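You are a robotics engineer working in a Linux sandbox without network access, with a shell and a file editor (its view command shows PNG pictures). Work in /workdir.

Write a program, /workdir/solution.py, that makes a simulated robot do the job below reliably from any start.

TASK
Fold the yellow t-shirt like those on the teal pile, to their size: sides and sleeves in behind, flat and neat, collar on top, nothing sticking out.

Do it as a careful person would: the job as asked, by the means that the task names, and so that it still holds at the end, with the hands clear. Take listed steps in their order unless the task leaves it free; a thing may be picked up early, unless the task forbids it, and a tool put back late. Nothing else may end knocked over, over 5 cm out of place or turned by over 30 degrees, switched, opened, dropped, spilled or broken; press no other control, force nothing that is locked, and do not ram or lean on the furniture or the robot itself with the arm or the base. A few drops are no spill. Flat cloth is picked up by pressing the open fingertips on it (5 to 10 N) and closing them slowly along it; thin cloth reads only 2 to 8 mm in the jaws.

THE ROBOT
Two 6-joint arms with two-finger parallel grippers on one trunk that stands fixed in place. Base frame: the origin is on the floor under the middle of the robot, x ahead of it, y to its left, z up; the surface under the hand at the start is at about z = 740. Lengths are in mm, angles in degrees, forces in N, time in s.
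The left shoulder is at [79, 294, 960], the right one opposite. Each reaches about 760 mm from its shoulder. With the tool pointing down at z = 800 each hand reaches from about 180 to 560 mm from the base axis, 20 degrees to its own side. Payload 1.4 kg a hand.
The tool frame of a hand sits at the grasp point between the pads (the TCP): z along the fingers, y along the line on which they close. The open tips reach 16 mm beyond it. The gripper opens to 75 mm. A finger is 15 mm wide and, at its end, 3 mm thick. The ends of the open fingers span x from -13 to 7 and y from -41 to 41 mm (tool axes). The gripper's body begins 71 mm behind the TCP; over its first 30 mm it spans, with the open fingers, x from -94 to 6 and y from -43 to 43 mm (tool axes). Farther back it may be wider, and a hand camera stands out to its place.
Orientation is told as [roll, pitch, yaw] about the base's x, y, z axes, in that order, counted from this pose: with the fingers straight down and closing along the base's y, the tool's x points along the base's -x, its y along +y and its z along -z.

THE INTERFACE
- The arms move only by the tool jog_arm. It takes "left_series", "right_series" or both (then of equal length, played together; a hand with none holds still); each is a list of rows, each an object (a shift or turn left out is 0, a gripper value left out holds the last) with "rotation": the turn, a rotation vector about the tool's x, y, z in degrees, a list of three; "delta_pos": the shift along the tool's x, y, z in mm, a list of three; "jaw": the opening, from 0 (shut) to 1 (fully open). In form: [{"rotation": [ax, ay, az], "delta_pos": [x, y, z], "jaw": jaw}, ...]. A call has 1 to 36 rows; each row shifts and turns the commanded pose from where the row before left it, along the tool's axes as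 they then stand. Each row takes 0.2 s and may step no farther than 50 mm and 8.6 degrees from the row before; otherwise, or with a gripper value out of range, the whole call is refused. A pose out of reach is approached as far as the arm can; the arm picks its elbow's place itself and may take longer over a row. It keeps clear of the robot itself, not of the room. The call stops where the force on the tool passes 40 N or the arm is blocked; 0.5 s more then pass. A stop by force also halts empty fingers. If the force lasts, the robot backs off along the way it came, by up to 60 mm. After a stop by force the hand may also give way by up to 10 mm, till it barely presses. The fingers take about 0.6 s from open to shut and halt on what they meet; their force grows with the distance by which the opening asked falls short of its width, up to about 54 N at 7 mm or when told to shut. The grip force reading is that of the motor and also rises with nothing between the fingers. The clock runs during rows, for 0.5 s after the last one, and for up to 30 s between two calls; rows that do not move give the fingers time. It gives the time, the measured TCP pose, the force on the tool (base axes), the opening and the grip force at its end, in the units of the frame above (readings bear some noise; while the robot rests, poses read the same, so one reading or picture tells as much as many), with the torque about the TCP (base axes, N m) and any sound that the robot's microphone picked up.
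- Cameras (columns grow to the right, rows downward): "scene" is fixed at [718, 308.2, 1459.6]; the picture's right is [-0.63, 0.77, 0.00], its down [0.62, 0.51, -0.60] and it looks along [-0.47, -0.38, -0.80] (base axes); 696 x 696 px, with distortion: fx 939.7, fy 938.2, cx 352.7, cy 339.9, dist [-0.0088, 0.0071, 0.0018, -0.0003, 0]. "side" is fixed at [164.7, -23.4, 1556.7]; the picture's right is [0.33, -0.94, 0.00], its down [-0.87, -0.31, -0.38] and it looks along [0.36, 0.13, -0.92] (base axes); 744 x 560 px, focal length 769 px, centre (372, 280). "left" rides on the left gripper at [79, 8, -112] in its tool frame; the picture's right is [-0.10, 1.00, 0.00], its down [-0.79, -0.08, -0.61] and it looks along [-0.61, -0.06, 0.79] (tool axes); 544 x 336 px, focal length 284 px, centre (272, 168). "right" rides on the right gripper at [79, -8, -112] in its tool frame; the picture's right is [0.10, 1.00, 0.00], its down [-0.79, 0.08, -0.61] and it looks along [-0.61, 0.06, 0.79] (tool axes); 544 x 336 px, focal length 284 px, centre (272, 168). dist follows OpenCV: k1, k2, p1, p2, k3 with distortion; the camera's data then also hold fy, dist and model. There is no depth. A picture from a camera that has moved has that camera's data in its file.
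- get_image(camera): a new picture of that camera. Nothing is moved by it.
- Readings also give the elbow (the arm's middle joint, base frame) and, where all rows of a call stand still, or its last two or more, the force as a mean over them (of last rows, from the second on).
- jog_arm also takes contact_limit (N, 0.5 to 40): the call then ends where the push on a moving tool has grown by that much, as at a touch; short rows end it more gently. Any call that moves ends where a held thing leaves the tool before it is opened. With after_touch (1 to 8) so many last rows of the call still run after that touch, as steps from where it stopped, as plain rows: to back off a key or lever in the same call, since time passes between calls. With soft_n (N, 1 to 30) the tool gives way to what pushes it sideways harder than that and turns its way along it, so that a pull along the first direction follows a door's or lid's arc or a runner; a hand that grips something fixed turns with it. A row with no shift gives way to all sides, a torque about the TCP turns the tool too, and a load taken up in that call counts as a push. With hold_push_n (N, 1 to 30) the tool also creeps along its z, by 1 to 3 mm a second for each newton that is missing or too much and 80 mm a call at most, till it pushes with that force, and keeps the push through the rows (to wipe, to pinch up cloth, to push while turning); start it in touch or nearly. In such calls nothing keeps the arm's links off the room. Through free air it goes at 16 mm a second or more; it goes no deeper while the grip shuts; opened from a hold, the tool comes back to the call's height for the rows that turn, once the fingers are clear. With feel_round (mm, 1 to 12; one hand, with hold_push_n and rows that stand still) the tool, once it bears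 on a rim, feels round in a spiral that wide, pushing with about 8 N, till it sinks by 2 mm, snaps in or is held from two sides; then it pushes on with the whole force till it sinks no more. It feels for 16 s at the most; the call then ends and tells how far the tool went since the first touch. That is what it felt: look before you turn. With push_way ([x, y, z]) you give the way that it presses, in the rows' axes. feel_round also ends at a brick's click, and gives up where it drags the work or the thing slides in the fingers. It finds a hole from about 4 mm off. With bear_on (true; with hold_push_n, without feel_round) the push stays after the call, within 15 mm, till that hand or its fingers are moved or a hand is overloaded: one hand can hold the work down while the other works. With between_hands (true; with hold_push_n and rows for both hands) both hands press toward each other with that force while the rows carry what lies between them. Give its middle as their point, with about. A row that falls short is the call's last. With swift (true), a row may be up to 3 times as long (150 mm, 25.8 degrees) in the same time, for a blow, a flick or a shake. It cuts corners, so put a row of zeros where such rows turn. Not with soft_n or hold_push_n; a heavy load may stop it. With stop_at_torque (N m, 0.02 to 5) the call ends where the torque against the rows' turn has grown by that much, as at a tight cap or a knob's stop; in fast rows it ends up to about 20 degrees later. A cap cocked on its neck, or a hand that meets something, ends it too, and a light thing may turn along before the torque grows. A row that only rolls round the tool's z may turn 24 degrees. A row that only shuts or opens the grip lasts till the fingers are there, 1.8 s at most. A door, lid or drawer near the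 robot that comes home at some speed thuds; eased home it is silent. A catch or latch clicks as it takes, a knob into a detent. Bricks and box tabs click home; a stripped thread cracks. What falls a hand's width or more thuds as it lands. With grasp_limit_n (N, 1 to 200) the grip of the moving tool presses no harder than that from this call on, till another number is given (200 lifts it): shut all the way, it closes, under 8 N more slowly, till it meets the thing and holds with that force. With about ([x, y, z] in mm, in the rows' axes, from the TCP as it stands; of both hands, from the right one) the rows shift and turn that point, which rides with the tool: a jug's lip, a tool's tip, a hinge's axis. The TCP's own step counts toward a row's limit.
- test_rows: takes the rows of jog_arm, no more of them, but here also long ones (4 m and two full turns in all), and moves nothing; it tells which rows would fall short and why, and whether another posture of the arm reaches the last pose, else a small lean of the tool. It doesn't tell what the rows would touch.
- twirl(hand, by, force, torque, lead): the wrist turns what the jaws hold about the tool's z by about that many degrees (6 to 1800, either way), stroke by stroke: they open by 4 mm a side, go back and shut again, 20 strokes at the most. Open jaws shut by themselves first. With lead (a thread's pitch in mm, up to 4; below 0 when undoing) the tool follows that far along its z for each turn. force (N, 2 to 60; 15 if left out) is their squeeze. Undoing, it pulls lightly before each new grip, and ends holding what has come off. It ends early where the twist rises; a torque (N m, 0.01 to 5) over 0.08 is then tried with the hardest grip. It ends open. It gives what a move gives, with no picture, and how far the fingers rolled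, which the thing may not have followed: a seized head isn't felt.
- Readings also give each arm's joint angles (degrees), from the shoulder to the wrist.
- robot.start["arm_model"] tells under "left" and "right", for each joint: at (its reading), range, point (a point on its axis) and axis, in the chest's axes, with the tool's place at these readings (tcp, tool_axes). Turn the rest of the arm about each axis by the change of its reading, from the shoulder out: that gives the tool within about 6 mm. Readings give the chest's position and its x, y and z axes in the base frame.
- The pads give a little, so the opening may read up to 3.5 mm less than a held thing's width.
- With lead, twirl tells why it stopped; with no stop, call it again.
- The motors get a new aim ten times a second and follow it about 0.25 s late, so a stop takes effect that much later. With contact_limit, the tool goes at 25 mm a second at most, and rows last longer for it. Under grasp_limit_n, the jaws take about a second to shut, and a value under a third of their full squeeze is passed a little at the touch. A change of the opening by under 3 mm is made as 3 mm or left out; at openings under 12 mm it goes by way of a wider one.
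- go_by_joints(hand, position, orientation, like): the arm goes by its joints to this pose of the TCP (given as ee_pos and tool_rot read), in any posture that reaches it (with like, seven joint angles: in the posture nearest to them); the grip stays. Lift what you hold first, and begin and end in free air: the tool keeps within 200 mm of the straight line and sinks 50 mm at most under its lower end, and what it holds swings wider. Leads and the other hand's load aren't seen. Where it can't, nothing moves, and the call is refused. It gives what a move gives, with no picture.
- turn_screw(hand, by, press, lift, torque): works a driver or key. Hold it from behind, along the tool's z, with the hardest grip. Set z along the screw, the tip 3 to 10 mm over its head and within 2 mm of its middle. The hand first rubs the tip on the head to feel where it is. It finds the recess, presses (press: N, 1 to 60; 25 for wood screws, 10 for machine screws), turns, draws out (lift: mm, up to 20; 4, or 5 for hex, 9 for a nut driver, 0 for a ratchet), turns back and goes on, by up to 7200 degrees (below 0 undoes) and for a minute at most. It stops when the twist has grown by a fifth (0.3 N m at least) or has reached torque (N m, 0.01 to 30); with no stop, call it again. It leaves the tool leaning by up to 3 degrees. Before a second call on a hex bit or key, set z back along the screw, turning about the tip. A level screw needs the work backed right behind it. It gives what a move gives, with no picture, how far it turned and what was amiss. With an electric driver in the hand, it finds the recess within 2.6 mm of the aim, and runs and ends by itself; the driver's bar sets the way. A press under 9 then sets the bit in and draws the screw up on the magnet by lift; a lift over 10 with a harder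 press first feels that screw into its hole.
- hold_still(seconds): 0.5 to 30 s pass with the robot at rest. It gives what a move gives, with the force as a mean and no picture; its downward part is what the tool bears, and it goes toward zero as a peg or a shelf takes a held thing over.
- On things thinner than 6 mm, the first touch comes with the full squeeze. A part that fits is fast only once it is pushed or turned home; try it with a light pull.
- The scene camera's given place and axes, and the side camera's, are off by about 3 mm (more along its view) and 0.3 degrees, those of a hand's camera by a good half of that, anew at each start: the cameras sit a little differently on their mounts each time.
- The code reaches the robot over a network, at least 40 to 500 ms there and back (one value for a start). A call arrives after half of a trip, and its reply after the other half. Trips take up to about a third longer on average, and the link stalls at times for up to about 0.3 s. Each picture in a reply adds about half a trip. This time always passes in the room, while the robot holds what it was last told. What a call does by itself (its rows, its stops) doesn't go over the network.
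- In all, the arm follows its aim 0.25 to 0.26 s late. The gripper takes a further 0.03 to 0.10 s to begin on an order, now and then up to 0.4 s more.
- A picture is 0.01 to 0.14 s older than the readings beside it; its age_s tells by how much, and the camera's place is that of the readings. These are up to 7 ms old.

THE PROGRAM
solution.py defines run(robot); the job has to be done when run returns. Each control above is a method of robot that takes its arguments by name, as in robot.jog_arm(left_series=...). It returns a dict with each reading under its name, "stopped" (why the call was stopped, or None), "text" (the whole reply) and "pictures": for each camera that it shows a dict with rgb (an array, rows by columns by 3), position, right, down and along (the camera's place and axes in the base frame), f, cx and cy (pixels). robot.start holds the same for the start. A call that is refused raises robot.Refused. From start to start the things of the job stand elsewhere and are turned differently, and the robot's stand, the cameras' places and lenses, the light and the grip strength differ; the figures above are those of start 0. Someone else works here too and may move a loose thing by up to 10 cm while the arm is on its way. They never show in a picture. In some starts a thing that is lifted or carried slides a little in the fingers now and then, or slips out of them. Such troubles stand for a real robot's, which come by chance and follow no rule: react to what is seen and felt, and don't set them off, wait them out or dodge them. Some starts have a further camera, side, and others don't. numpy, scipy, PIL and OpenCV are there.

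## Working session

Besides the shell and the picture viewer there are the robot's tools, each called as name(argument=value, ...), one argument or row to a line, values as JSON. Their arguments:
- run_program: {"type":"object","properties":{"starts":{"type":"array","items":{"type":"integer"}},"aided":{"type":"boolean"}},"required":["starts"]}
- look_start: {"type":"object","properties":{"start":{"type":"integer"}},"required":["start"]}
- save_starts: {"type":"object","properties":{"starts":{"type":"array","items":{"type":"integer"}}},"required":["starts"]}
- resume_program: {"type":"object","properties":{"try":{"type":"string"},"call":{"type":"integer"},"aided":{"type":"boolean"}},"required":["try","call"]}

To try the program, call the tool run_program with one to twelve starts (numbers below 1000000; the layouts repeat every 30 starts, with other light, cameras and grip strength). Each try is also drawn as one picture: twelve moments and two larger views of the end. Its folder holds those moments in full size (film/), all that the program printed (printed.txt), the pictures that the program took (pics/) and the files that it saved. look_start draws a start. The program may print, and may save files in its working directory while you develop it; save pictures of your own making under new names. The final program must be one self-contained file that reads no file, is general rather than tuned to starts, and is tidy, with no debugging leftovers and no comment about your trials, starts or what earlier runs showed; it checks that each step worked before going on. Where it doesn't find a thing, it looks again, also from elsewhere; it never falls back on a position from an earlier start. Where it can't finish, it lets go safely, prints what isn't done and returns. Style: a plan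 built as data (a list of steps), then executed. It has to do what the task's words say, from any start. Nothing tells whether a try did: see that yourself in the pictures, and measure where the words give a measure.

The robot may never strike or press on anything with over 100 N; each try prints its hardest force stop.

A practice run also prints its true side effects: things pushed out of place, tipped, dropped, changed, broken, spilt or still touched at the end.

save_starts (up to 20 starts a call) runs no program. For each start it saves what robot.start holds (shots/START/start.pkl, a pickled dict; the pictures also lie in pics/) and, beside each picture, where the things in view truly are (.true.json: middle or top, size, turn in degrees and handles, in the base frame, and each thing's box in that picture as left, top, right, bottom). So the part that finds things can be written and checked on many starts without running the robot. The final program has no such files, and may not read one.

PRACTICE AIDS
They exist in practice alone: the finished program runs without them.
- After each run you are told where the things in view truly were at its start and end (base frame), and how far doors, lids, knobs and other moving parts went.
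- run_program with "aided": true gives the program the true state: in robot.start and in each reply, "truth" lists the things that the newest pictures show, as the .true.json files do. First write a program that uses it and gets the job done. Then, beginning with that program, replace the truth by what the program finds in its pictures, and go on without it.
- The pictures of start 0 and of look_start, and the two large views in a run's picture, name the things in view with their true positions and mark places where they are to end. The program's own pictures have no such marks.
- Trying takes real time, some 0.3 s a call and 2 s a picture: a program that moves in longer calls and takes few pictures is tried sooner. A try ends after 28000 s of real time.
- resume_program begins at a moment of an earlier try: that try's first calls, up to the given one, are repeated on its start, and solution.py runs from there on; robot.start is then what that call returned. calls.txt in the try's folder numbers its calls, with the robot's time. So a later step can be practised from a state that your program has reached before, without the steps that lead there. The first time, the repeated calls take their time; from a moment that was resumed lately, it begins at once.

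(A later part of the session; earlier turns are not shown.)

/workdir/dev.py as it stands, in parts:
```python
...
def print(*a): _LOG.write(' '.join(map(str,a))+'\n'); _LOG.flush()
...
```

run_program(
  starts=[12,42,72,102,162,192,222,252,282,312,342,10],
  aided=true,
)

```text
start 12: the program ran to its end; ended at 95 s after 66 calls; force stops 0; side effects: none; picture: runs/017_start12/film.png
truly, at the start (base frame, mm): yellow t-shirt middle [458.0, 43.0, 742.0], its own corners (two of the hem, then the upper outer ends) [[253.0, -108.0, 742.0], [252.0, 193.0, 742.0], [558.0, 274.0, 743.0], [560.0, -187.0, 743.0]], the middle of its top edge [638.0, 44.0, 742.0], 100% lying open; folded teal t-shirt middle [454.0, -393.0, 770.0], turned -81.0 degrees; folded teal t-shirt middle [459.0, -384.0, 750.0], turned -83.0 degrees
truly, at the end (base frame, mm): yellow t-shirt middle [333.0, -2.0, 756.0], its own corners (two of the hem, then the upper outer ends) [[264.0, -45.0, 753.0], [266.0, 36.0, 748.0], [274.0, 76.0, 756.0], [319.0, -36.0, 755.0]], the middle of its top edge [236.0, -3.0, 742.0], 30% lying open; glazed lid middle [414.0, 545.0, 758.0], turned 0.0 degrees; folded teal t-shirt middle [454.0, -393.0, 770.0], turned -81.0 degrees; folded teal t-shirt middle [459.0, -384.0, 750.0], turned -83.0 degrees; short divider middle [414.0, 725.0, 770.0], turned 0.0 degrees; divider rack middle [414.0, 725.0, 753.0], turned -90.0 degrees; short divider middle [414.0, 757.0, 770.0], turned 0.0 degrees

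start 42: the program ran to its end; ended at 131 s after 66 calls; force stops 0; side effects: none; picture: runs/017_start42/film.png
truly, at the start (base frame, mm): yellow t-shirt middle [458.0, 43.0, 742.0], its own corners (two of the hem, then the upper outer ends) [[253.0, -108.0, 742.0], [252.0, 193.0, 742.0], [558.0, 274.0, 743.0], [560.0, -187.0, 743.0]], the middle of its top edge [638.0, 44.0, 742.0], 100% lying open; folded teal t-shirt middle [454.0, -393.0, 770.0], turned -81.0 degrees; folded teal t-shirt middle [459.0, -384.0, 750.0], turned -83.0 degrees
truly, at the end (base frame, mm): yellow t-shirt middle [335.0, -5.0, 755.0], its own corners (two of the hem, then the upper outer ends) [[267.0, -56.0, 750.0], [263.0, 36.0, 756.0], [304.0, 28.0, 752.0], [322.0, -41.0, 755.0]], the middle of its top edge [233.0, 1.0, 742.0], 31% lying open; glazed lid middle [414.0, 545.0, 758.0], turned 0.0 degrees; folded teal t-shirt middle [454.0, -393.0, 770.0], turned -81.0 degrees; folded teal t-shirt middle [459.0, -384.0, 750.0], turned -83.0 degrees; short divider middle [414.0, 725.0, 770.0], turned 0.0 degrees; divider rack middle [414.0, 725.0, 753.0], turned -90.0 degrees; short divider middle [414.0, 757.0, 770.0], turned 0.0 degrees

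start 72: the program ran to its end; ended at 90 s after 66 calls; force stops 0; side effects: none; picture: runs/017_start72/film.png
truly, at the start (base frame, mm): yellow t-shirt middle [458.0, 43.0, 742.0], its own corners (two of the hem, then the upper outer ends) [[253.0, -108.0, 742.0], [252.0, 193.0, 742.0], [558.0, 274.0, 743.0], [560.0, -187.0, 743.0]], the middle of its top edge [638.0, 44.0, 742.0], 100% lying open; folded teal t-shirt middle [454.0, -393.0, 770.0], turned -81.0 degrees; folded teal t-shirt middle [459.0, -384.0, 750.0], turned -83.0 degrees
truly, at the end (base frame, mm): yellow t-shirt middle [336.0, 0.0, 755.0], its own corners (two of the hem, then the upper outer ends) [[265.0, -51.0, 751.0], [264.0, 56.0, 750.0], [331.0, 18.0, 752.0], [326.0, -36.0, 749.0]], the middle of its top edge [234.0, -11.0, 742.0], 31% lying open; glazed lid middle [414.0, 545.0, 758.0], turned 0.0 degrees; folded teal t-shirt middle [454.0, -393.0, 770.0], turned -81.0 degrees; folded teal t-shirt middle [459.0, -384.0, 750.0], turned -83.0 degrees

start 102: the program ran to its end; ended at 100 s after 58 calls; force stops 0; side effects: none; picture: runs/017_start102/film.png
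truly, at the start (base frame, mm): yellow t-shirt middle [458.0, 43.0, 742.0], its own corners (two of the hem, then the upper outer ends) [[253.0, -108.0, 742.0], [252.0, 193.0, 742.0], [558.0, 274.0, 743.0], [560.0, -187.0, 743.0]], the middle of its top edge [638.0, 44.0, 742.0], 100% lying open; folded teal t-shirt middle [454.0, -393.0, 770.0], turned -81.0 degrees; folded teal t-shirt middle [459.0, -384.0, 750.0], turned -83.0 degrees; glazed lid middle [414.0, 545.0, 758.0], turned 0.0 degrees
truly, at the end (base frame, mm): yellow t-shirt middle [327.0, -3.0, 754.0], its own corners (two of the hem, then the upper outer ends) [[237.0, -38.0, 749.0], [246.0, 46.0, 752.0], [318.0, 26.0, 746.0], [348.0, -31.0, 749.0]], the middle of its top edge [233.0, -1.0, 750.0], 29% lying open; glazed lid middle [414.0, 545.0, 758.0], turned 0.0 degrees; folded teal t-shirt middle [454.0, -393.0, 770.0], turned -81.0 degrees; folded teal t-shirt middle [459.0, -384.0, 750.0], turned -83.0 degrees; short divider middle [414.0, 725.0, 770.0], turned 0.0 degrees; divider rack middle [414.0, 725.0, 753.0], turned -90.0 degrees; short divider middle [414.0, 757.0, 770.0], turned 0.0 degrees

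start 162: the program ran to its end; ended at 118 s after 58 calls; force stops 0; side effects: none; picture: runs/017_start162/film.png
truly, at the start (base frame, mm): yellow t-shirt middle [458.0, 43.0, 742.0], its own corners (two of the hem, then the upper outer ends) [[253.0, -108.0, 742.0], [252.0, 193.0, 742.0], [558.0, 274.0, 743.0], [560.0, -187.0, 743.0]], the middle of its top edge [638.0, 44.0, 742.0], 100% lying open; folded teal t-shirt middle [454.0, -393.0, 770.0], turned -81.0 degrees; folded teal t-shirt middle [459.0, -384.0, 750.0], turned -83.0 degrees
truly, at the end (base frame, mm): yellow t-shirt middle [336.0, 3.0, 757.0], its own corners (two of the hem, then the upper outer ends) [[259.0, -55.0, 754.0], [266.0, 59.0, 754.0], [321.0, 22.0, 752.0], [322.0, -27.0, 749.0]], the middle of its top edge [237.0, 2.0, 742.0], 30% lying open; glazed lid middle [414.0, 545.0, 758.0], turned 0.0 degrees; folded teal t-shirt middle [454.0, -393.0, 770.0], turned -81.0 degrees; folded teal t-shirt middle [459.0, -384.0, 750.0], turned -83.0 degrees; short divider middle [414.0, 725.0, 770.0], turned 0.0 degrees; divider rack middle [414.0, 725.0, 753.0], turned -90.0 degrees; short divider middle [414.0, 757.0, 770.0], turned 0.0 degrees

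start 192: the program ran to its end; ended at 90 s after 58 calls; force stops 0; side effects: none; picture: runs/017_start192/film.png
truly, at the start (base frame, mm): yellow t-shirt middle [458.0, 43.0, 742.0], its own corners (two of the hem, then the upper outer ends) [[253.0, -108.0, 742.0], [252.0, 193.0, 742.0], [558.0, 274.0, 743.0], [560.0, -187.0, 743.0]], the middle of its top edge [638.0, 44.0, 742.0], 100% lying open; folded teal t-shirt middle [454.0, -393.0, 770.0], turned -81.0 degrees; folded teal t-shirt middle [459.0, -384.0, 750.0], turned -83.0 degrees
truly, at the end (base frame, mm): yellow t-shirt middle [333.0, 2.0, 756.0], its own corners (two of the hem, then the upper outer ends) [[266.0, -43.0, 751.0], [265.0, 51.0, 754.0], [289.0, 45.0, 751.0], [337.0, -30.0, 745.0]], the middle of its top edge [230.0, -3.0, 742.0], 32% lying open; glazed lid middle [414.0, 545.0, 758.0], turned 0.0 degrees; folded teal t-shirt middle [454.0, -393.0, 770.0], turned -81.0 degrees; folded teal t-shirt middle [459.0, -384.0, 750.0], turned -83.0 degrees

start 222: the program ran to its end; ended at 81 s after 70 calls; force stops 0; side effects: none; picture: runs/017_start222/film.png
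truly, at the start (base frame, mm): yellow t-shirt middle [458.0, 43.0, 742.0], its own corners (two of the hem, then the upper outer ends) [[253.0, -108.0, 742.0], [252.0, 193.0, 742.0], [558.0, 274.0, 743.0], [560.0, -187.0, 743.0]], the middle of its top edge [638.0, 44.0, 742.0], 100% lying open; folded teal t-shirt middle [454.0, -393.0, 770.0], turned -81.0 degrees; folded teal t-shirt middle [459.0, -384.0, 750.0], turned -83.0 degrees
truly, at the end (base frame, mm): yellow t-shirt middle [448.0, -9.0, 742.0], its own corners (two of the hem, then the upper outer ends) [[240.0, -135.0, 742.0], [259.0, 158.0, 742.0], [573.0, 210.0, 742.0], [516.0, -246.0, 743.0]], the middle of its top edge [624.0, -29.0, 742.0], 100% lying open; glazed lid middle [414.0, 545.0, 758.0], turned 0.0 degrees; folded teal t-shirt middle [454.0, -393.0, 770.0], turned -81.0 degrees; folded teal t-shirt middle [459.0, -384.0, 750.0], turned -83.0 degrees

start 252: the program ran to its end; ended at 101 s after 66 calls; force stops 0; side effects: none; picture: runs/017_start252/film.png
truly, at the start (base frame, mm): yellow t-shirt middle [458.0, 43.0, 742.0], its own corners (two of the hem, then the upper outer ends) [[253.0, -108.0, 742.0], [252.0, 193.0, 742.0], [558.0, 274.0, 743.0], [560.0, -187.0, 743.0]], the middle of its top edge [638.0, 44.0, 742.0], 100% lying open; folded teal t-shirt middle [454.0, -393.0, 770.0], turned -81.0 degrees; folded teal t-shirt middle [459.0, -384.0, 750.0], turned -83.0 degrees; glazed lid middle [414.0, 545.0, 758.0], turned 0.0 degrees
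truly, at the end (base frame, mm): yellow t-shirt middle [333.0, 10.0, 753.0], its own corners (two of the hem, then the upper outer ends) [[271.0, -29.0, 749.0], [272.0, 57.0, 750.0], [280.0, 62.0, 755.0], [297.0, 29.0, 747.0]], the middle of its top edge [230.0, 15.0, 742.0], 31% lying open; glazed lid middle [414.0, 545.0, 758.0], turned 0.0 degrees; folded teal t-shirt middle [454.0, -393.0, 770.0], turned -81.0 degrees; folded teal t-shirt middle [459.0, -384.0, 750.0], turned -83.0 degrees; short divider middle [414.0, 725.0, 770.0], turned 0.0 degrees; divider rack middle [414.0, 725.0, 753.0], turned -90.0 degrees; short divider middle [414.0, 757.0, 770.0], turned 0.0 degrees

start 282: the program ran to its end; ended at 94 s after 58 calls; force stops 0; side effects: none; picture: runs/017_start282/film.png
truly, at the start (base frame, mm): yellow t-shirt middle [458.0, 43.0, 742.0], its own corners (two of the hem, then the upper outer ends) [[253.0, -108.0, 742.0], [252.0, 193.0, 742.0], [558.0, 274.0, 743.0], [560.0, -187.0, 743.0]], the middle of its top edge [638.0, 44.0, 742.0], 100% lying open; folded teal t-shirt middle [454.0, -393.0, 770.0], turned -81.0 degrees; folded teal t-shirt middle [459.0, -384.0, 750.0], turned -83.0 degrees
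truly, at the end (base frame, mm): yellow t-shirt middle [325.0, -1.0, 757.0], its own corners (two of the hem, then the upper outer ends) [[266.0, -44.0, 753.0], [270.0, 40.0, 755.0], [277.0, 34.0, 747.0], [305.0, -44.0, 757.0]], the middle of its top edge [233.0, 5.0, 742.0], 31% lying open; glazed lid middle [414.0, 545.0, 758.0], turned 0.0 degrees; folded teal t-shirt middle [454.0, -393.0, 770.0], turned -81.0 degrees; folded teal t-shirt middle [459.0, -384.0, 750.0], turned -83.0 degrees

start 312: the program ran to its end; ended at 108 s after 58 calls; force stops 0; side effects: none; picture: runs/017_start312/film.png
truly, at the start (base frame, mm): yellow t-shirt middle [458.0, 43.0, 742.0], its own corners (two of the hem, then the upper outer ends) [[253.0, -108.0, 742.0], [252.0, 193.0, 742.0], [558.0, 274.0, 743.0], [560.0, -187.0, 743.0]], the middle of its top edge [638.0, 44.0, 742.0], 100% lying open; folded teal t-shirt middle [454.0, -393.0, 770.0], turned -81.0 degrees; folded teal t-shirt middle [459.0, -384.0, 750.0], turned -83.0 degrees
truly, at the end (base frame, mm): yellow t-shirt middle [336.0, -12.0, 754.0], its own corners (two of the hem, then the upper outer ends) [[264.0, -55.0, 752.0], [265.0, 35.0, 755.0], [267.0, 23.0, 746.0], [334.0, -72.0, 750.0]], the middle of its top edge [238.0, -10.0, 742.0], 32% lying open; folded teal t-shirt middle [454.0, -393.0, 770.0], turned -81.0 degrees; folded teal t-shirt middle [459.0, -384.0, 750.0], turned -83.0 degrees

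start 342: the program ran to its end; ended at 90 s after 58 calls; force stops 0; side effects: none; picture: runs/017_start342/film.png
truly, at the start (base frame, mm): yellow t-shirt middle [458.0, 43.0, 742.0], its own corners (two of the hem, then the upper outer ends) [[253.0, -108.0, 742.0], [252.0, 193.0, 742.0], [558.0, 274.0, 743.0], [560.0, -187.0, 743.0]], the middle of its top edge [638.0, 44.0, 742.0], 100% lying open; folded teal t-shirt middle [454.0, -393.0, 770.0], turned -81.0 degrees; folded teal t-shirt middle [459.0, -384.0, 750.0], turned -83.0 degrees
truly, at the end (base frame, mm): yellow t-shirt middle [321.0, -2.0, 755.0], its own corners (two of the hem, then the upper outer ends) [[266.0, -47.0, 749.0], [264.0, 33.0, 754.0], [265.0, 21.0, 753.0], [297.0, -24.0, 745.0]], the middle of its top edge [210.0, -4.0, 742.0], 33% lying open; glazed lid middle [414.0, 545.0, 758.0], turned 0.0 degrees; folded teal t-shirt middle [454.0, -393.0, 770.0], turned -81.0 degrees; folded teal t-shirt middle [459.0, -384.0, 750.0], turned -83.0 degrees

start 10: the program ran to its end; ended at 92 s after 58 calls; force stops 0; side effects: none; picture: runs/017_start10/film.png
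truly, at the start (base frame, mm): yellow t-shirt middle [504.0, -48.0, 742.0], its own corners (two of the hem, then the upper outer ends) [[300.0, -200.0, 742.0], [298.0, 102.0, 742.0], [604.0, 183.0, 743.0], [606.0, -278.0, 743.0]], the middle of its top edge [684.0, -47.0, 742.0], 100% lying open; folded teal t-shirt middle [452.0, -461.0, 770.0], turned -88.0 degrees; folded teal t-shirt middle [458.0, -456.0, 750.0], turned -91.0 degrees
truly, at the end (base frame, mm): yellow t-shirt middle [346.0, 5.0, 755.0], its own corners (two of the hem, then the upper outer ends) [[263.0, -36.0, 755.0], [264.0, 61.0, 749.0], [304.0, 44.0, 747.0], [340.0, -27.0, 759.0]], the middle of its top edge [250.0, 7.0, 745.0], 31% lying open; glazed lid middle [414.0, 495.0, 758.0], turned 0.0 degrees; folded teal t-shirt middle [452.0, -461.0, 770.0], turned -88.0 degrees; folded teal t-shirt middle [458.0, -456.0, 750.0], turned -91.0 degrees; short divider middle [414.0, 675.0, 770.0], turned 0.0 degrees; divider rack middle [414.0, 675.0, 753.0], turned -90.0 degrees; short divider middle [414.0, 707.0, 770.0], turned 0.0 degrees
```

```bash
cd /workdir && python3 sm.py 017 2 | cut -c1-330; python3 ms.py 017 -s side -i -2 -1 -w 300 -c 6 -b 200 660 -230 230; cp view/z.png view/z1.png; python3 ms.py 017 -s side -i -1 -w 400 -c 4 -b 190 470 -140 140
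```

```text
10 {over=10, offa=110, zs=14} :[297,-51]0.3 slid :[258,5]0.0 P3.4/3.1 r:[255,-3]0.7 P2.1/2.3 
    lr:[249,6]1.0 k0.958 L[92,94,90,91,90] R[90,93,91,89,88] [187,390] top773 P3.1/3.4 
    lrc:[433,4]178.7 k0.890 L[96,97,99,93] R[99,100,97,95] [194,198] top783
12 {pics=1} :[253,42]0.3 slid :[260,6]-0.3 P3.0/2.3 r:[257,-2]0.0 P2.8/3.0 
    lr:[251,1]1.0 k0.960 L[88,88,86,86,85] R[87,90,88,85,83] [180,392] top764 P3.0/3.0 
    lrc:[424,-1]179.7 k0.935 L[91,94,96,85] R[89,92,93,90] [190,203] top784
42 {pics=1, ins2=44} :[255,43]0.3 slid :[260,6]0.3 P3.2/2.5 r:[257,-3]0.7 P2.9/2.7 
    lr:[252,-3]2.0 k0.962 L[90,88,87,87,86] R[88,89,87,85,84] [179,391] top764 P4.0/3.4 
    lrc:[427,-2]180.0 k0.903 L[96,98,95,93] R[96,96,96,88] [199,205] top788
72 {pics=1, ins2=30, over=16} :[254,47]0.3 slid :[259,5]0.0 P3.2/2.8 r:[256,-2]0.0 P2.8/2.3 
    lr:[251,4]0.7 k0.953 L[94,90,88,87,86] R[90,91,88,84,81] [186,392] top764 P2.5/3.2 
    lrc:[426,9]181.7 k0.903 L[95,94,98,89] R[91,93,96,96] [194,213] top785
102 {pw2=1.1, top2=0.7, A=0.55} :[258,41]0.3 slid :[261,6]-0.3 P3.3/3.0 r:[258,-2]0.0 P3.3/3.6 
    lr:[252,1]0.7 k0.961 L[87,87,85,86,85] R[87,89,87,85,84] [177,394] top770 P3.0/3.9 
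    lrc:[420,-9]175.7 k0.925 L[88,89,98,87] R[87,91,93,93] [192,197] top781
162 {r2=25, A=0.55, top=0.5} :[257,41]0.3 slid :[261,5]0.0 P3.6/2.3 r:[259,-1]0.0 P3.4/2.1 
    lr:[252,2]0.7 k0.944 L[90,88,84,84,83] R[93,87,85,86,85] [183,390] top779 P3.6/3.4 
    lrc:[428,3]180.3 k0.934 L[90,93,92,94] R[88,93,94,92] [198,188] top783
192 {y2=135, r2=25, offa=150, top=0.5} :[253,42]0.3 slid :[260,7]-0.3 P3.2/2.5 r:[257,-1]0.0 P3.0/3.0 
    lr:[250,6]0.3 k0.952 L[90,90,86,86,86] R[88,89,88,83,80] [390,181] top765 P3.0/3.2 
    lrc:[421,5]180.0 k0.905 L[94,100,99,86] R[95,90,94,94] [198,207] top781
222 {y1=25, y2=140, t1=34, A=0.85} :[258,43]0.3 slid :[259,5]0.0 <!! left hand out of reach, approached as far as the arm can: row 1 (row 1: the arm would m> <!! left hand out of reach, approached as far as the arm can: row 1 (row 1: the arm would m> <!! left hand out of reach, approached as far as the arm can: row 1 (row 1: the
252 {y1=65, y2=115, r1=0, A=0.85} :[253,39]0.3 slid :[261,11]-1.0 P5.0/2.3 r:[259,1]-1.0 P2.0/2.8 
    lr:[255,8]-1.3 k0.973 L[89,87,86,87,87] R[87,91,88,85,84] [181,397] top765 <!! left hand out of reach, approached as far as the arm can: row 13 (row 13: the arm can't> P3.3/3.1 
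    lrc:[422,4]178.7 k0.933 L[90,93,90,93] R[89,93,95,83] [205,189] top780
282 {z2=40, spread=14, offn=12} :[255,43]0.3 slid :[261,6]-0.3 P3.1/2.3 r:[257,-2]0.0 P2.7/2.0 
    lr:[251,2]0.7 k0.933 L[87,84,83,84,82] R[87,86,85,84,82] [175,391] top777 P3.1/3.5 
    lrc:[419,-0]179.7 k0.892 L[93,99,100,92] R[89,97,103,95] [195,205] top796
312 {z2=20, spread=14, offn=35} :[254,40]0.0 slid :[262,5]0.3 P4.6/2.6 r:[258,-7]1.0 P2.9/4.3 
    lr:[252,-7]2.0 k0.956 L[88,87,86,86,86] R[84,90,88,86,87] [179,392] top764 P3.2/3.2 
    lrc:[427,-12]180.3 k0.891 L[95,102,109,97] R[91,94,96,98] [206,208] top785
342 {over=36, offn2=32, zs=32} :[255,42]0.0 slid :[262,6]0.0 P2.9/2.2 r:[258,-2]0.3 P3.2/2.9 
    lr:[252,-0]1.0 k0.945 L[87,86,85,84,83] R[85,87,85,83,81] [176,392] top763 P3.5/3.5 
    lrc:[410,-2]181.0 k0.894 L[90,95,96,90] R[92,93,92,91] [216,190] top778
```

View /workdir/view/z1.png

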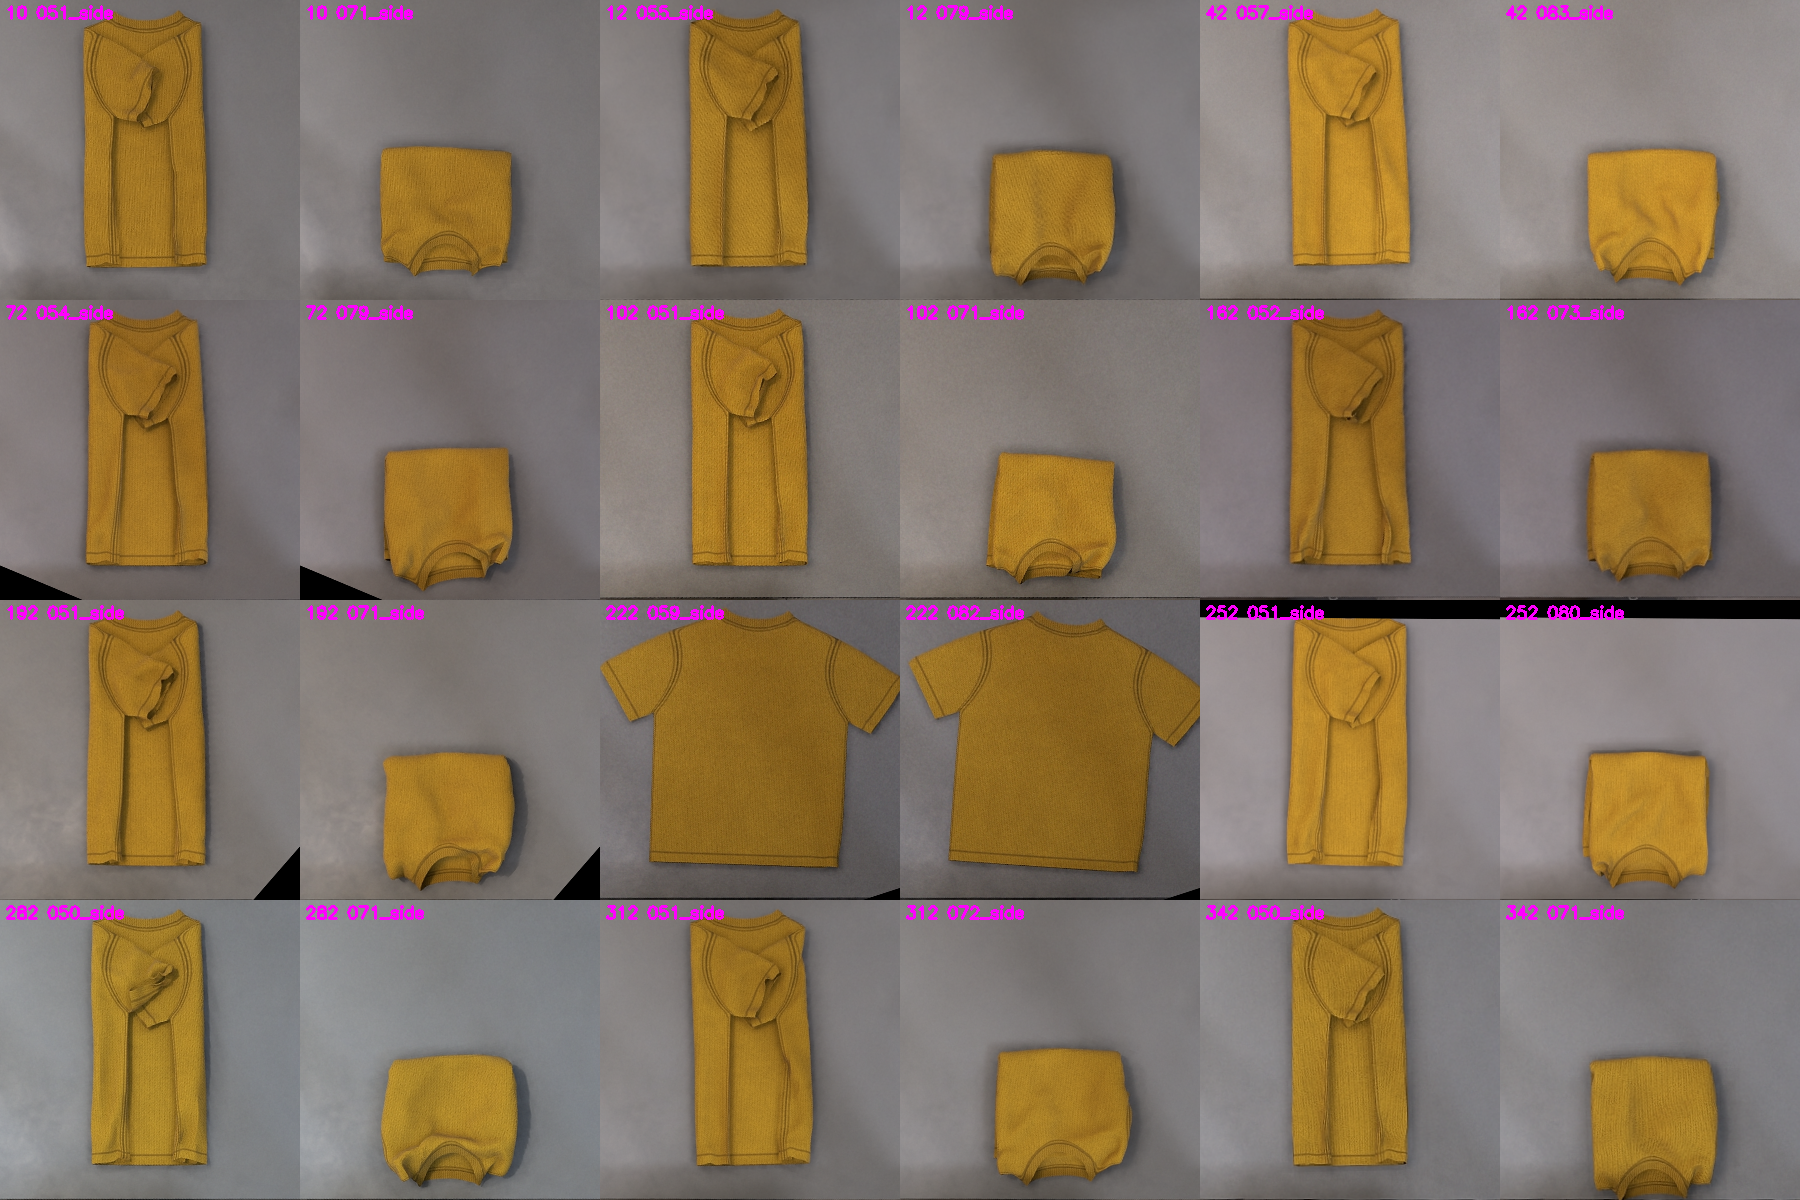

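View /workdir/view/z.png

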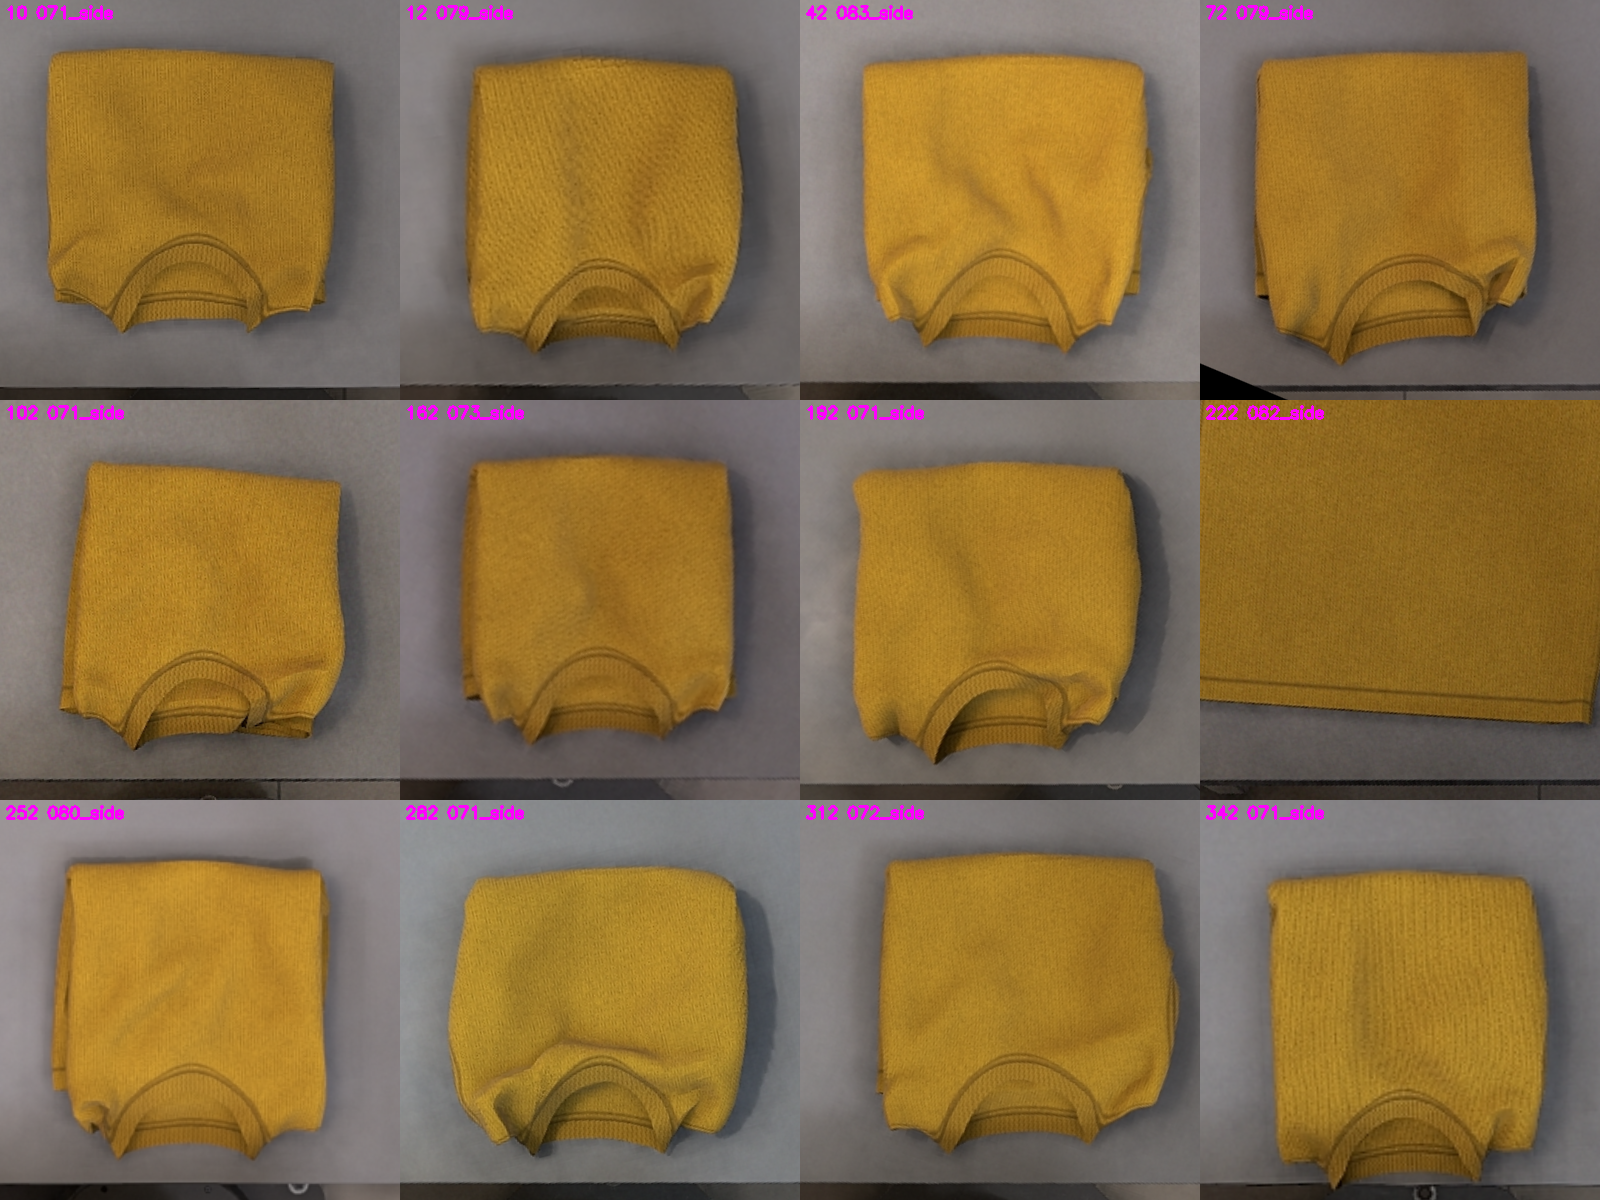

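```bash
cd /workdir && sed -n 16,36p runs/017_start222/log.txt | cut -c1-260; grep -B2 '!!' runs/017_start252/log.txt | cut -c1-260; cat runs/017_start12/pics/079_side.true.json | head -c 1500
```

```text
[8 32s t=15.5] park:233 r cmd=[270.0, -480.0, 930.0] tip=[271.5, -479.0, 927.5] rot=[0.0, -0.0, -30.0] F=[-0.0, -1.0, -1.0] w=36.0 g=0.0
[9] TRUTH top 748.0 c [460.0, 4.0, 742.0] [[255.0, -144.0, 742.0], [261.0, 157.0, 742.0], [556.0, 232.0, 742.0], [561.0, -227.0, 742.0]] [639.0, 4.0, 742.0]
[10] LOOK () [259.0, 5.0] 0.0 seen 1.00 like 0.974 L [151, 149, 188, 224, 140] R [146, 148, 189, 232, 145] s 0 394 rect [468.0, 394.0]
[11 37s t=19.5] pinch:463 l cmd=[279.0, -42.0, 865.0] tip=[278.8, -40.9, 865.1] rot=[-0.0, 0.0, 0.0] F=[-4.0, 5.0, -1.0] w=40.0 g=0.0
[11 37s t=19.5] pinch:463 r cmd=[549.0, -304.0, 865.0] tip=[550.2, -303.8, 866.0] rot=[0.0, -10.0, -32.0] F=[-9.0, 0.0, -2.0] w=39.0 g=0.1
[12 38s t=20.9] set_down:443 l cmd=[279.0, -132.0, 757.0] tip=[278.6, -129.2, 757.4] rot=[0.0, 0.0, 0.0] F=[-6.0, 9.0, 1.0] w=40.0 g=0.0
[12 38s t=20.9] set_down:443 r cmd=[549.0, -214.0, 761.0] tip=[549.9, -211.1, 765.2] rot=[0.0, -10.0, -32.0] F=[-4.0, -2.0, 0.0] w=39.0 g=0.1
[13] OFFSET right 20 [5.0, -1.0] tip [550.0, -211.0, 765.0]
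[14] OFFSET left 13 [9.0, 8.0] tip [279.0, -129.0, 757.0]
[15 41s t=22.2] set_down:448 l cmd=[270.0, -143.0, 757.0] tip=[271.4, -142.7, 758.6] rot=[-0.0, 0.0, 0.0] F=[-0.0, 2.0, 1.0] w=40.0 g=0.0
[15 41s t=22.2] set_down:448 r cmd=[543.0, -216.0, 761.0] tip=[539.3, -213.6, 754.3] rot=[-0.0, -9.0, -32.0] F=[5.0, 2.0, -1.0] w=39.0 g=0.1
[16 43s t=23.2] touch:244 l cmd=[270.0, -143.0, 738.0] tip=[271.9, -143.9, 746.8] rot=[-0.0, 0.0, 0.0] F=[2.0, -6.0, 2.0] w=40.0 g=0.5
[16 43s t=23.2] touch:244 r cmd=[543.0, -216.0, 740.0] tip=[544.4, -212.9, 745.8] rot=[0.0, -10.0, -32.0] F=[-7.0, -1.0, 1.0] w=39.0 g=0.1
[17] OFFSET right 2 [4.0, 0.0] tip [544.0, -213.0, 746.0]
[18] OFFSET left 1 [10.0, 7.0] tip [272.0, -144.0, 747.0]
[19 52s t=24.6] set_down:448 l cmd=[268.0, -138.0, 757.0] tip=[267.1, -136.5, 752.1] rot=[0.0, 1.0, 0.0] F=[5.0, -8.0, -2.0] w=40.0 g=0.0
[19 52s t=24.6] set_down:448 r cmd=[543.0, -216.0, 761.0] tip=[538.6, -216.1, 754.0] rot=[-0.0, -9.0, -32.0] F=[1.0, 0.0, -1.0] w=39.0 g=0.0
[20 57s t=25.6] touch:244 l cmd=[268.0, -138.0, 738.0] tip=[268.3, -139.3, 746.1] rot=[-0.0, 0.0, 0.0] F=[0.0, 0.0, 4.0] w=40.0 g=0.4
[20 57s t=25.6] touch:244 r cmd=[543.0, -216.0, 740.0] tip=[544.7, -214.7, 746.8] rot=[1.0, -10.0, -32.0] F=[0.0, -0.0, 2.0] w=39.0 g=0.0
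[21] OFFSET right 2 [5.0, 0.0] tip [545.0, -215.0, 747.0]
[22] OFFSET left 1 [9.0, 8.0] tip [268.0, -139.0, 746.0]
[43 252s t=72.8] pinch:463 l cmd=[618.0, 165.0, 865.0] tip=[619.3, 166.9, 872.1] rot=[1.0, -33.0, -66.0] F=[-4.0, 1.0, 0.0] w=42.8 g=0.1
[43 252s t=72.8] pinch:463 r cmd=[612.0, -163.0, 865.0] tip=[613.9, -165.8, 865.9] rot=[-0.0, -32.0, 63.0] F=[-8.0, -2.0, -2.0] w=42.6 g=0.0
  !! left hand out of reach, approached as far as the arm can: row 13 (row 13: the arm can't take that pose from this posture; short by 4.0 mm and 1.0 degrees)cat: runs/017_start12/pics/079_side.true.json: No such file or directory
```

```bash
cd /workdir && python3 - <<'E'
import cv2,glob,numpy as np
fs=sorted(glob.glob('runs/017_start12/pics/*left.png'))[-4:]+sorted(glob.glob('runs/017_start12/pics/*right.png'))[-4:]
ims=[]
for f in fs:
    im=cv2.imread(f)[:,50:494].copy(); cv2.putText(im,f[5:],(5,18),0,0.55,(255,0,255),2); ims.append(im)
cv2.imwrite('view/z.png',np.vstack([np.hstack(ims[:4]),np.hstack(ims[4:])]))
E
```

```text
(no output)
```

View /workdir/view/z.png

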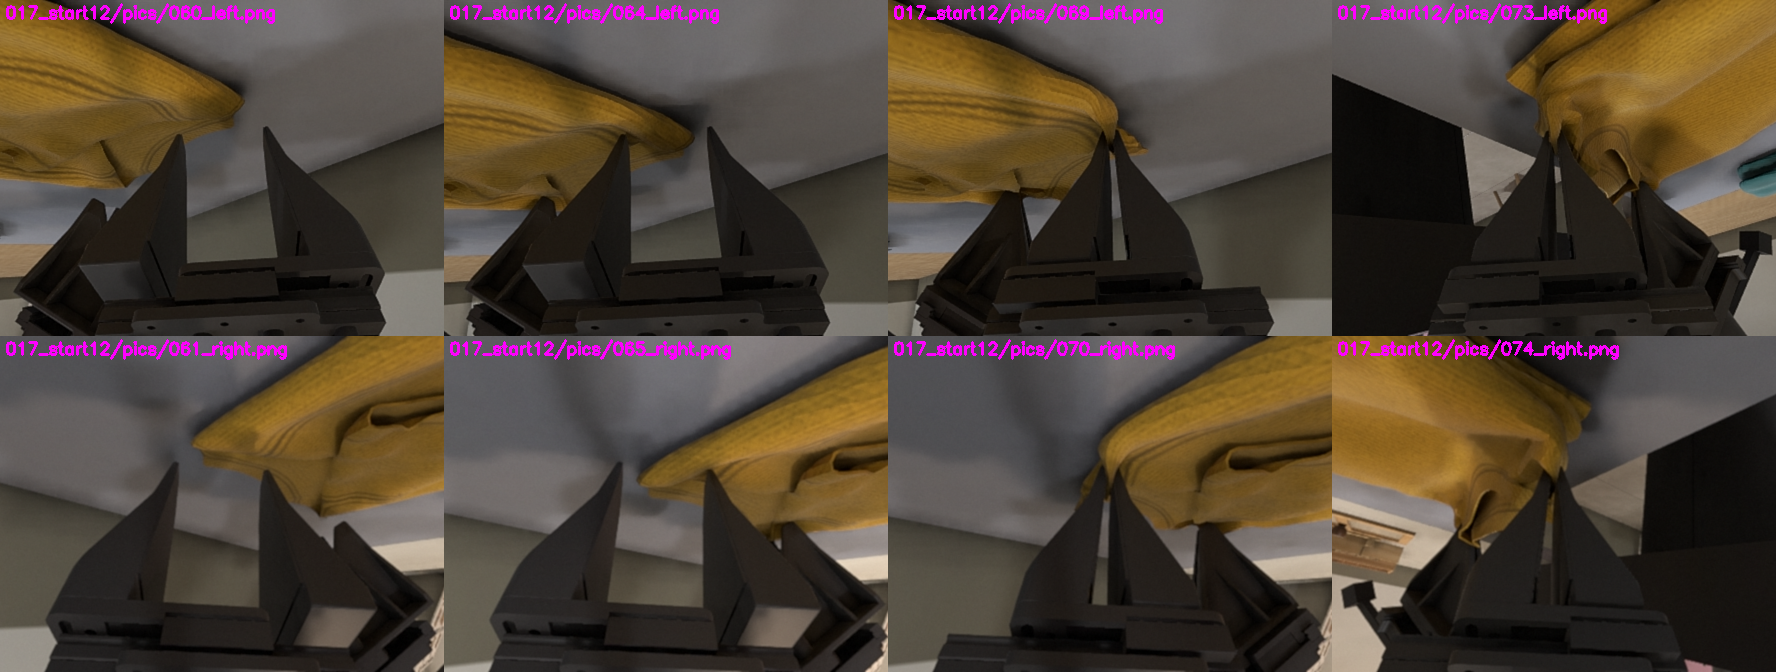

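```bash
cd /workdir && sed -n 37,62p runs/017_start222/log.txt | cut -c1-230; grep -h "pinch:47[0-9] l\|pinch:47[0-9] r" runs/017*/log.txt | awk '$5 ~ /cmd=\[2/' | cut -c1-150 | head -0; python3 - <<'E'
import glob,re
for f in sorted(glob.glob('/workdir/runs/017*/log.txt')):
    print(f[18:27],[m for m in re.findall(r'touch:\d+ (\w) cmd=\[(2\d\d).0, (\S+).0,',open(f).read())], re.findall(r'OFFSET \w+ [1-4] \[(\S+).0, (\S+).0\]',open(f).read()))
E
```

```text
[23 65s t=26.8] pinch:474 l cmd=[264.0, -106.0, 717.0] tip=[268.5, -138.4, 744.7] rot=[-0.0, -0.0, 0.0] F=[-1.0, 2.0, 6.0] w=39.8 g=0.1
[23 65s t=26.8] pinch:474 r cmd=[534.0, -205.0, 714.0] tip=[542.1, -213.4, 741.8] rot=[0.0, -10.0, -32.0] F=[6.0, 0.0, 6.0] w=39.0 g=0.1
  !! left hand out of reach, approached as far as the arm can: row 1 (row 1: the arm would meet the robot's body; short by 4.0 mm and 1.0 degrees)
[24 71s t=27.6] pinch:474 l cmd=[264.0, -106.0, 717.0] tip=[268.5, -138.4, 744.8] rot=[-0.0, 0.0, 0.0] F=[-2.0, 1.0, 7.0] w=40.0 g=0.1
[24 71s t=27.6] pinch:474 r cmd=[534.0, -205.0, 714.0] tip=[541.3, -215.3, 739.2] rot=[0.0, -9.0, -33.0] F=[-6.0, -2.0, 14.0] w=39.0 g=0.1
  !! left hand out of reach, approached as far as the arm can: row 1 (row 1: the arm would meet the robot's body; short by 33.0 mm and 4.0 degrees)
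[25 78s t=28.9] pinch:474 l cmd=[264.0, -106.0, 717.0] tip=[268.5, -137.5, 744.5] rot=[0.0, 0.0, 0.0] F=[-1.0, 3.0, 7.0] w=36.0 g=0.0
[25 78s t=28.9] pinch:474 r cmd=[534.0, -205.0, 714.0] tip=[540.8, -211.3, 737.6] rot=[0.0, -9.0, -33.0] F=[-0.0, -2.0, 20.0] w=35.0 g=0.0
  !! left hand out of reach, approached as far as the arm can: row 1 (row 1: the arm would meet the robot's body; short by 34.0 mm and 4.0 degrees)
[26 86s t=30.2] pinch:474 l cmd=[264.0, -106.0, 717.0] tip=[268.3, -136.4, 744.4] rot=[1.0, 0.0, 0.0] F=[-1.0, 2.0, 6.0] w=31.8 g=0.1
[26 86s t=30.2] pinch:474 r cmd=[534.0, -205.0, 714.0] tip=[539.2, -210.4, 734.5] rot=[-0.0, -8.0, -33.0] F=[-1.0, 0.0, 26.0] w=31.0 g=0.1
  !! left hand out of reach, approached as far as the arm can: row 1 (row 1: the arm would meet the robot's body; short by 34.0 mm and 4.0 degrees)
[27 97s t=31.5] pinch:474 l cmd=[264.0, -106.0, 717.0] tip=[267.8, -135.6, 747.2] rot=[1.0, 0.0, 0.0] F=[1.0, -0.0, 0.0] w=26.9 g=0.2
[27 97s t=31.5] pinch:474 r cmd=[534.0, -205.0, 714.0] tip=[544.4, -207.2, 741.7] rot=[1.0, -8.0, -33.0] F=[-1.0, -2.0, 3.0] w=25.9 g=0.1
  !! left hand out of reach, approached as far as the arm can: row 1 (row 1: the arm would meet the robot's body; short by 34.0 mm and 3.0 degrees)
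  !! stopped in row 2 (right hand): the arm was blocked; the commanded pose is now the measured one
[28 105s t=32.9] pinch:474 l cmd=[264.0, -106.0, 717.0] tip=[269.4, -134.4, 744.8] rot=[0.0, -0.0, 0.0] F=[1.0, -2.0, 8.0] w=22.9 g=0.1
[28 105s t=32.9] pinch:474 r cmd=[534.0, -205.0, 714.0] tip=[545.0, -206.5, 740.3] rot=[0.0, -9.0, -32.0] F=[1.0, -1.0, 11.0] w=23.0 g=0.0
  !! left hand out of reach, approached as far as the arm can: row 1 (row 1: the arm would meet the robot's body; short by 6.0 mm and 1.0 degrees)
fold the right side in: a hand could not reach its place
[29 112s t=33.9] let_go:612 l cmd=[269.0, -134.0, 745.0] tip=[269.0, -134.9, 744.8] rot=[-0.0, -0.0, 0.0] F=[-1.0, 2.0, 7.0] w=29.9 g=0.0
[29 112s t=33.9] let_go:612 r cmd=[545.0, -207.0, 740.0] tip=[544.2, -207.5, 740.4] rot=[-0.0, -9.0, -32.0] F=[-3.0, -1.0, 10.0] w=29.9 g=0.0
[30 121s t=37.9] park:233 l cmd=[270.0, 480.0, 930.0] tip=[267.4, 482.9, 938.6] rot=[3.0, -1.0, 30.0] F=[-2.0, -3.0, -1.0] w=29.9 g=0.1
[30 121s t=37.9] park:233 r cmd=[270.0, -480.0, 930.0] tip=[265.6, -476.7, 925.1] rot=[-5.0, 4.0, -30.0] F=[1.0, 0.0, -2.0] w=30.1 g=0.2
[31 122s t=38.9] park:233 l cmd=[270.0, 480.0, 930.0] tip=[270.3, 479.2, 929.9] rot=[-0.0, 0.0, 30.0] F=[-2.0, -2.0, -1.0] w=29.9 g=0.0
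[31 122s t=38.9] park:233 r cmd=[270.0, -480.0, 930.0] tip=[270.0, -481.0, 932.7] rot=[-0.0, -0.0, -30.0] F=[-2.0, 2.0, -1.0] w=30.1 g=0.1
start10/l [('l', '268', '-150'), ('r', '271', '140')] [('3', '-3'), ('8', '17'), ('-6', '1'), ('3', '-4')]
start102/ [('l', '269', '-138'), ('r', '272', '148')] [('7', '-3'), ('10', '6'), ('4', '2'), ('9', '-13')]
start12/l [('l', '272', '-141'), ('r', '275', '148')] [('-1', '-1'), ('5', '8'), ('-1', '3'), ('3', '-15')]
start162/ [('l', '275', '-140'), ('r', '275', '153')] [('2', '-4'), ('7', '7'), ('2', '1'), ('6', '-17')]
start192/ [('l', '273', '-143'), ('r', '274', '150')] [('-3', '-2'), ('7', '10'), ('-4', '3'), ('3', '-16')]
start222/ [('l', '270', '-143'), ('l', '268', '-138'), ('l', '255', '-133'), ('l', '257', '-136')] [('4', '0'), ('10', '7'), ('5', '0'), ('9', '8'), ('7', '-3'), ('11', '6'), ('2', '0'), ('10', '7')]
start252/ [('l', '276', '-133'), ('r', '278', '156')] [('-3', '-4'), ('6', '5'), ('0', '-1'), ('3', '-18')]
start282/ [('l', '272', '-141'), ('r', '275', '150')] [('0', '-1'), ('8', '9'), ('3', '6'), ('4', '-14')]
start312/ [('l', '273', '-138'), ('r', '271', '147')] [('0', '-6'), ('10', '5'), ('4', '0'), ('5', '-17')]
start342/ [('l', '272', '-140'), ('r', '273', '145')] [('3', '-2'), ('9', '8'), ('3', '4'), ('5', '-12')]
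start42/l [('l', '273', '-137'), ('r', '271', '148')] [('1', '0'), ('7', '8'), ('5', '5'), ('5', '-13')]
start72/l [('l', '271', '-147'), ('r', '275', '147')] [('-1', '3'), ('6', '13'), ('-3', '8'), ('3', '-12')]
```

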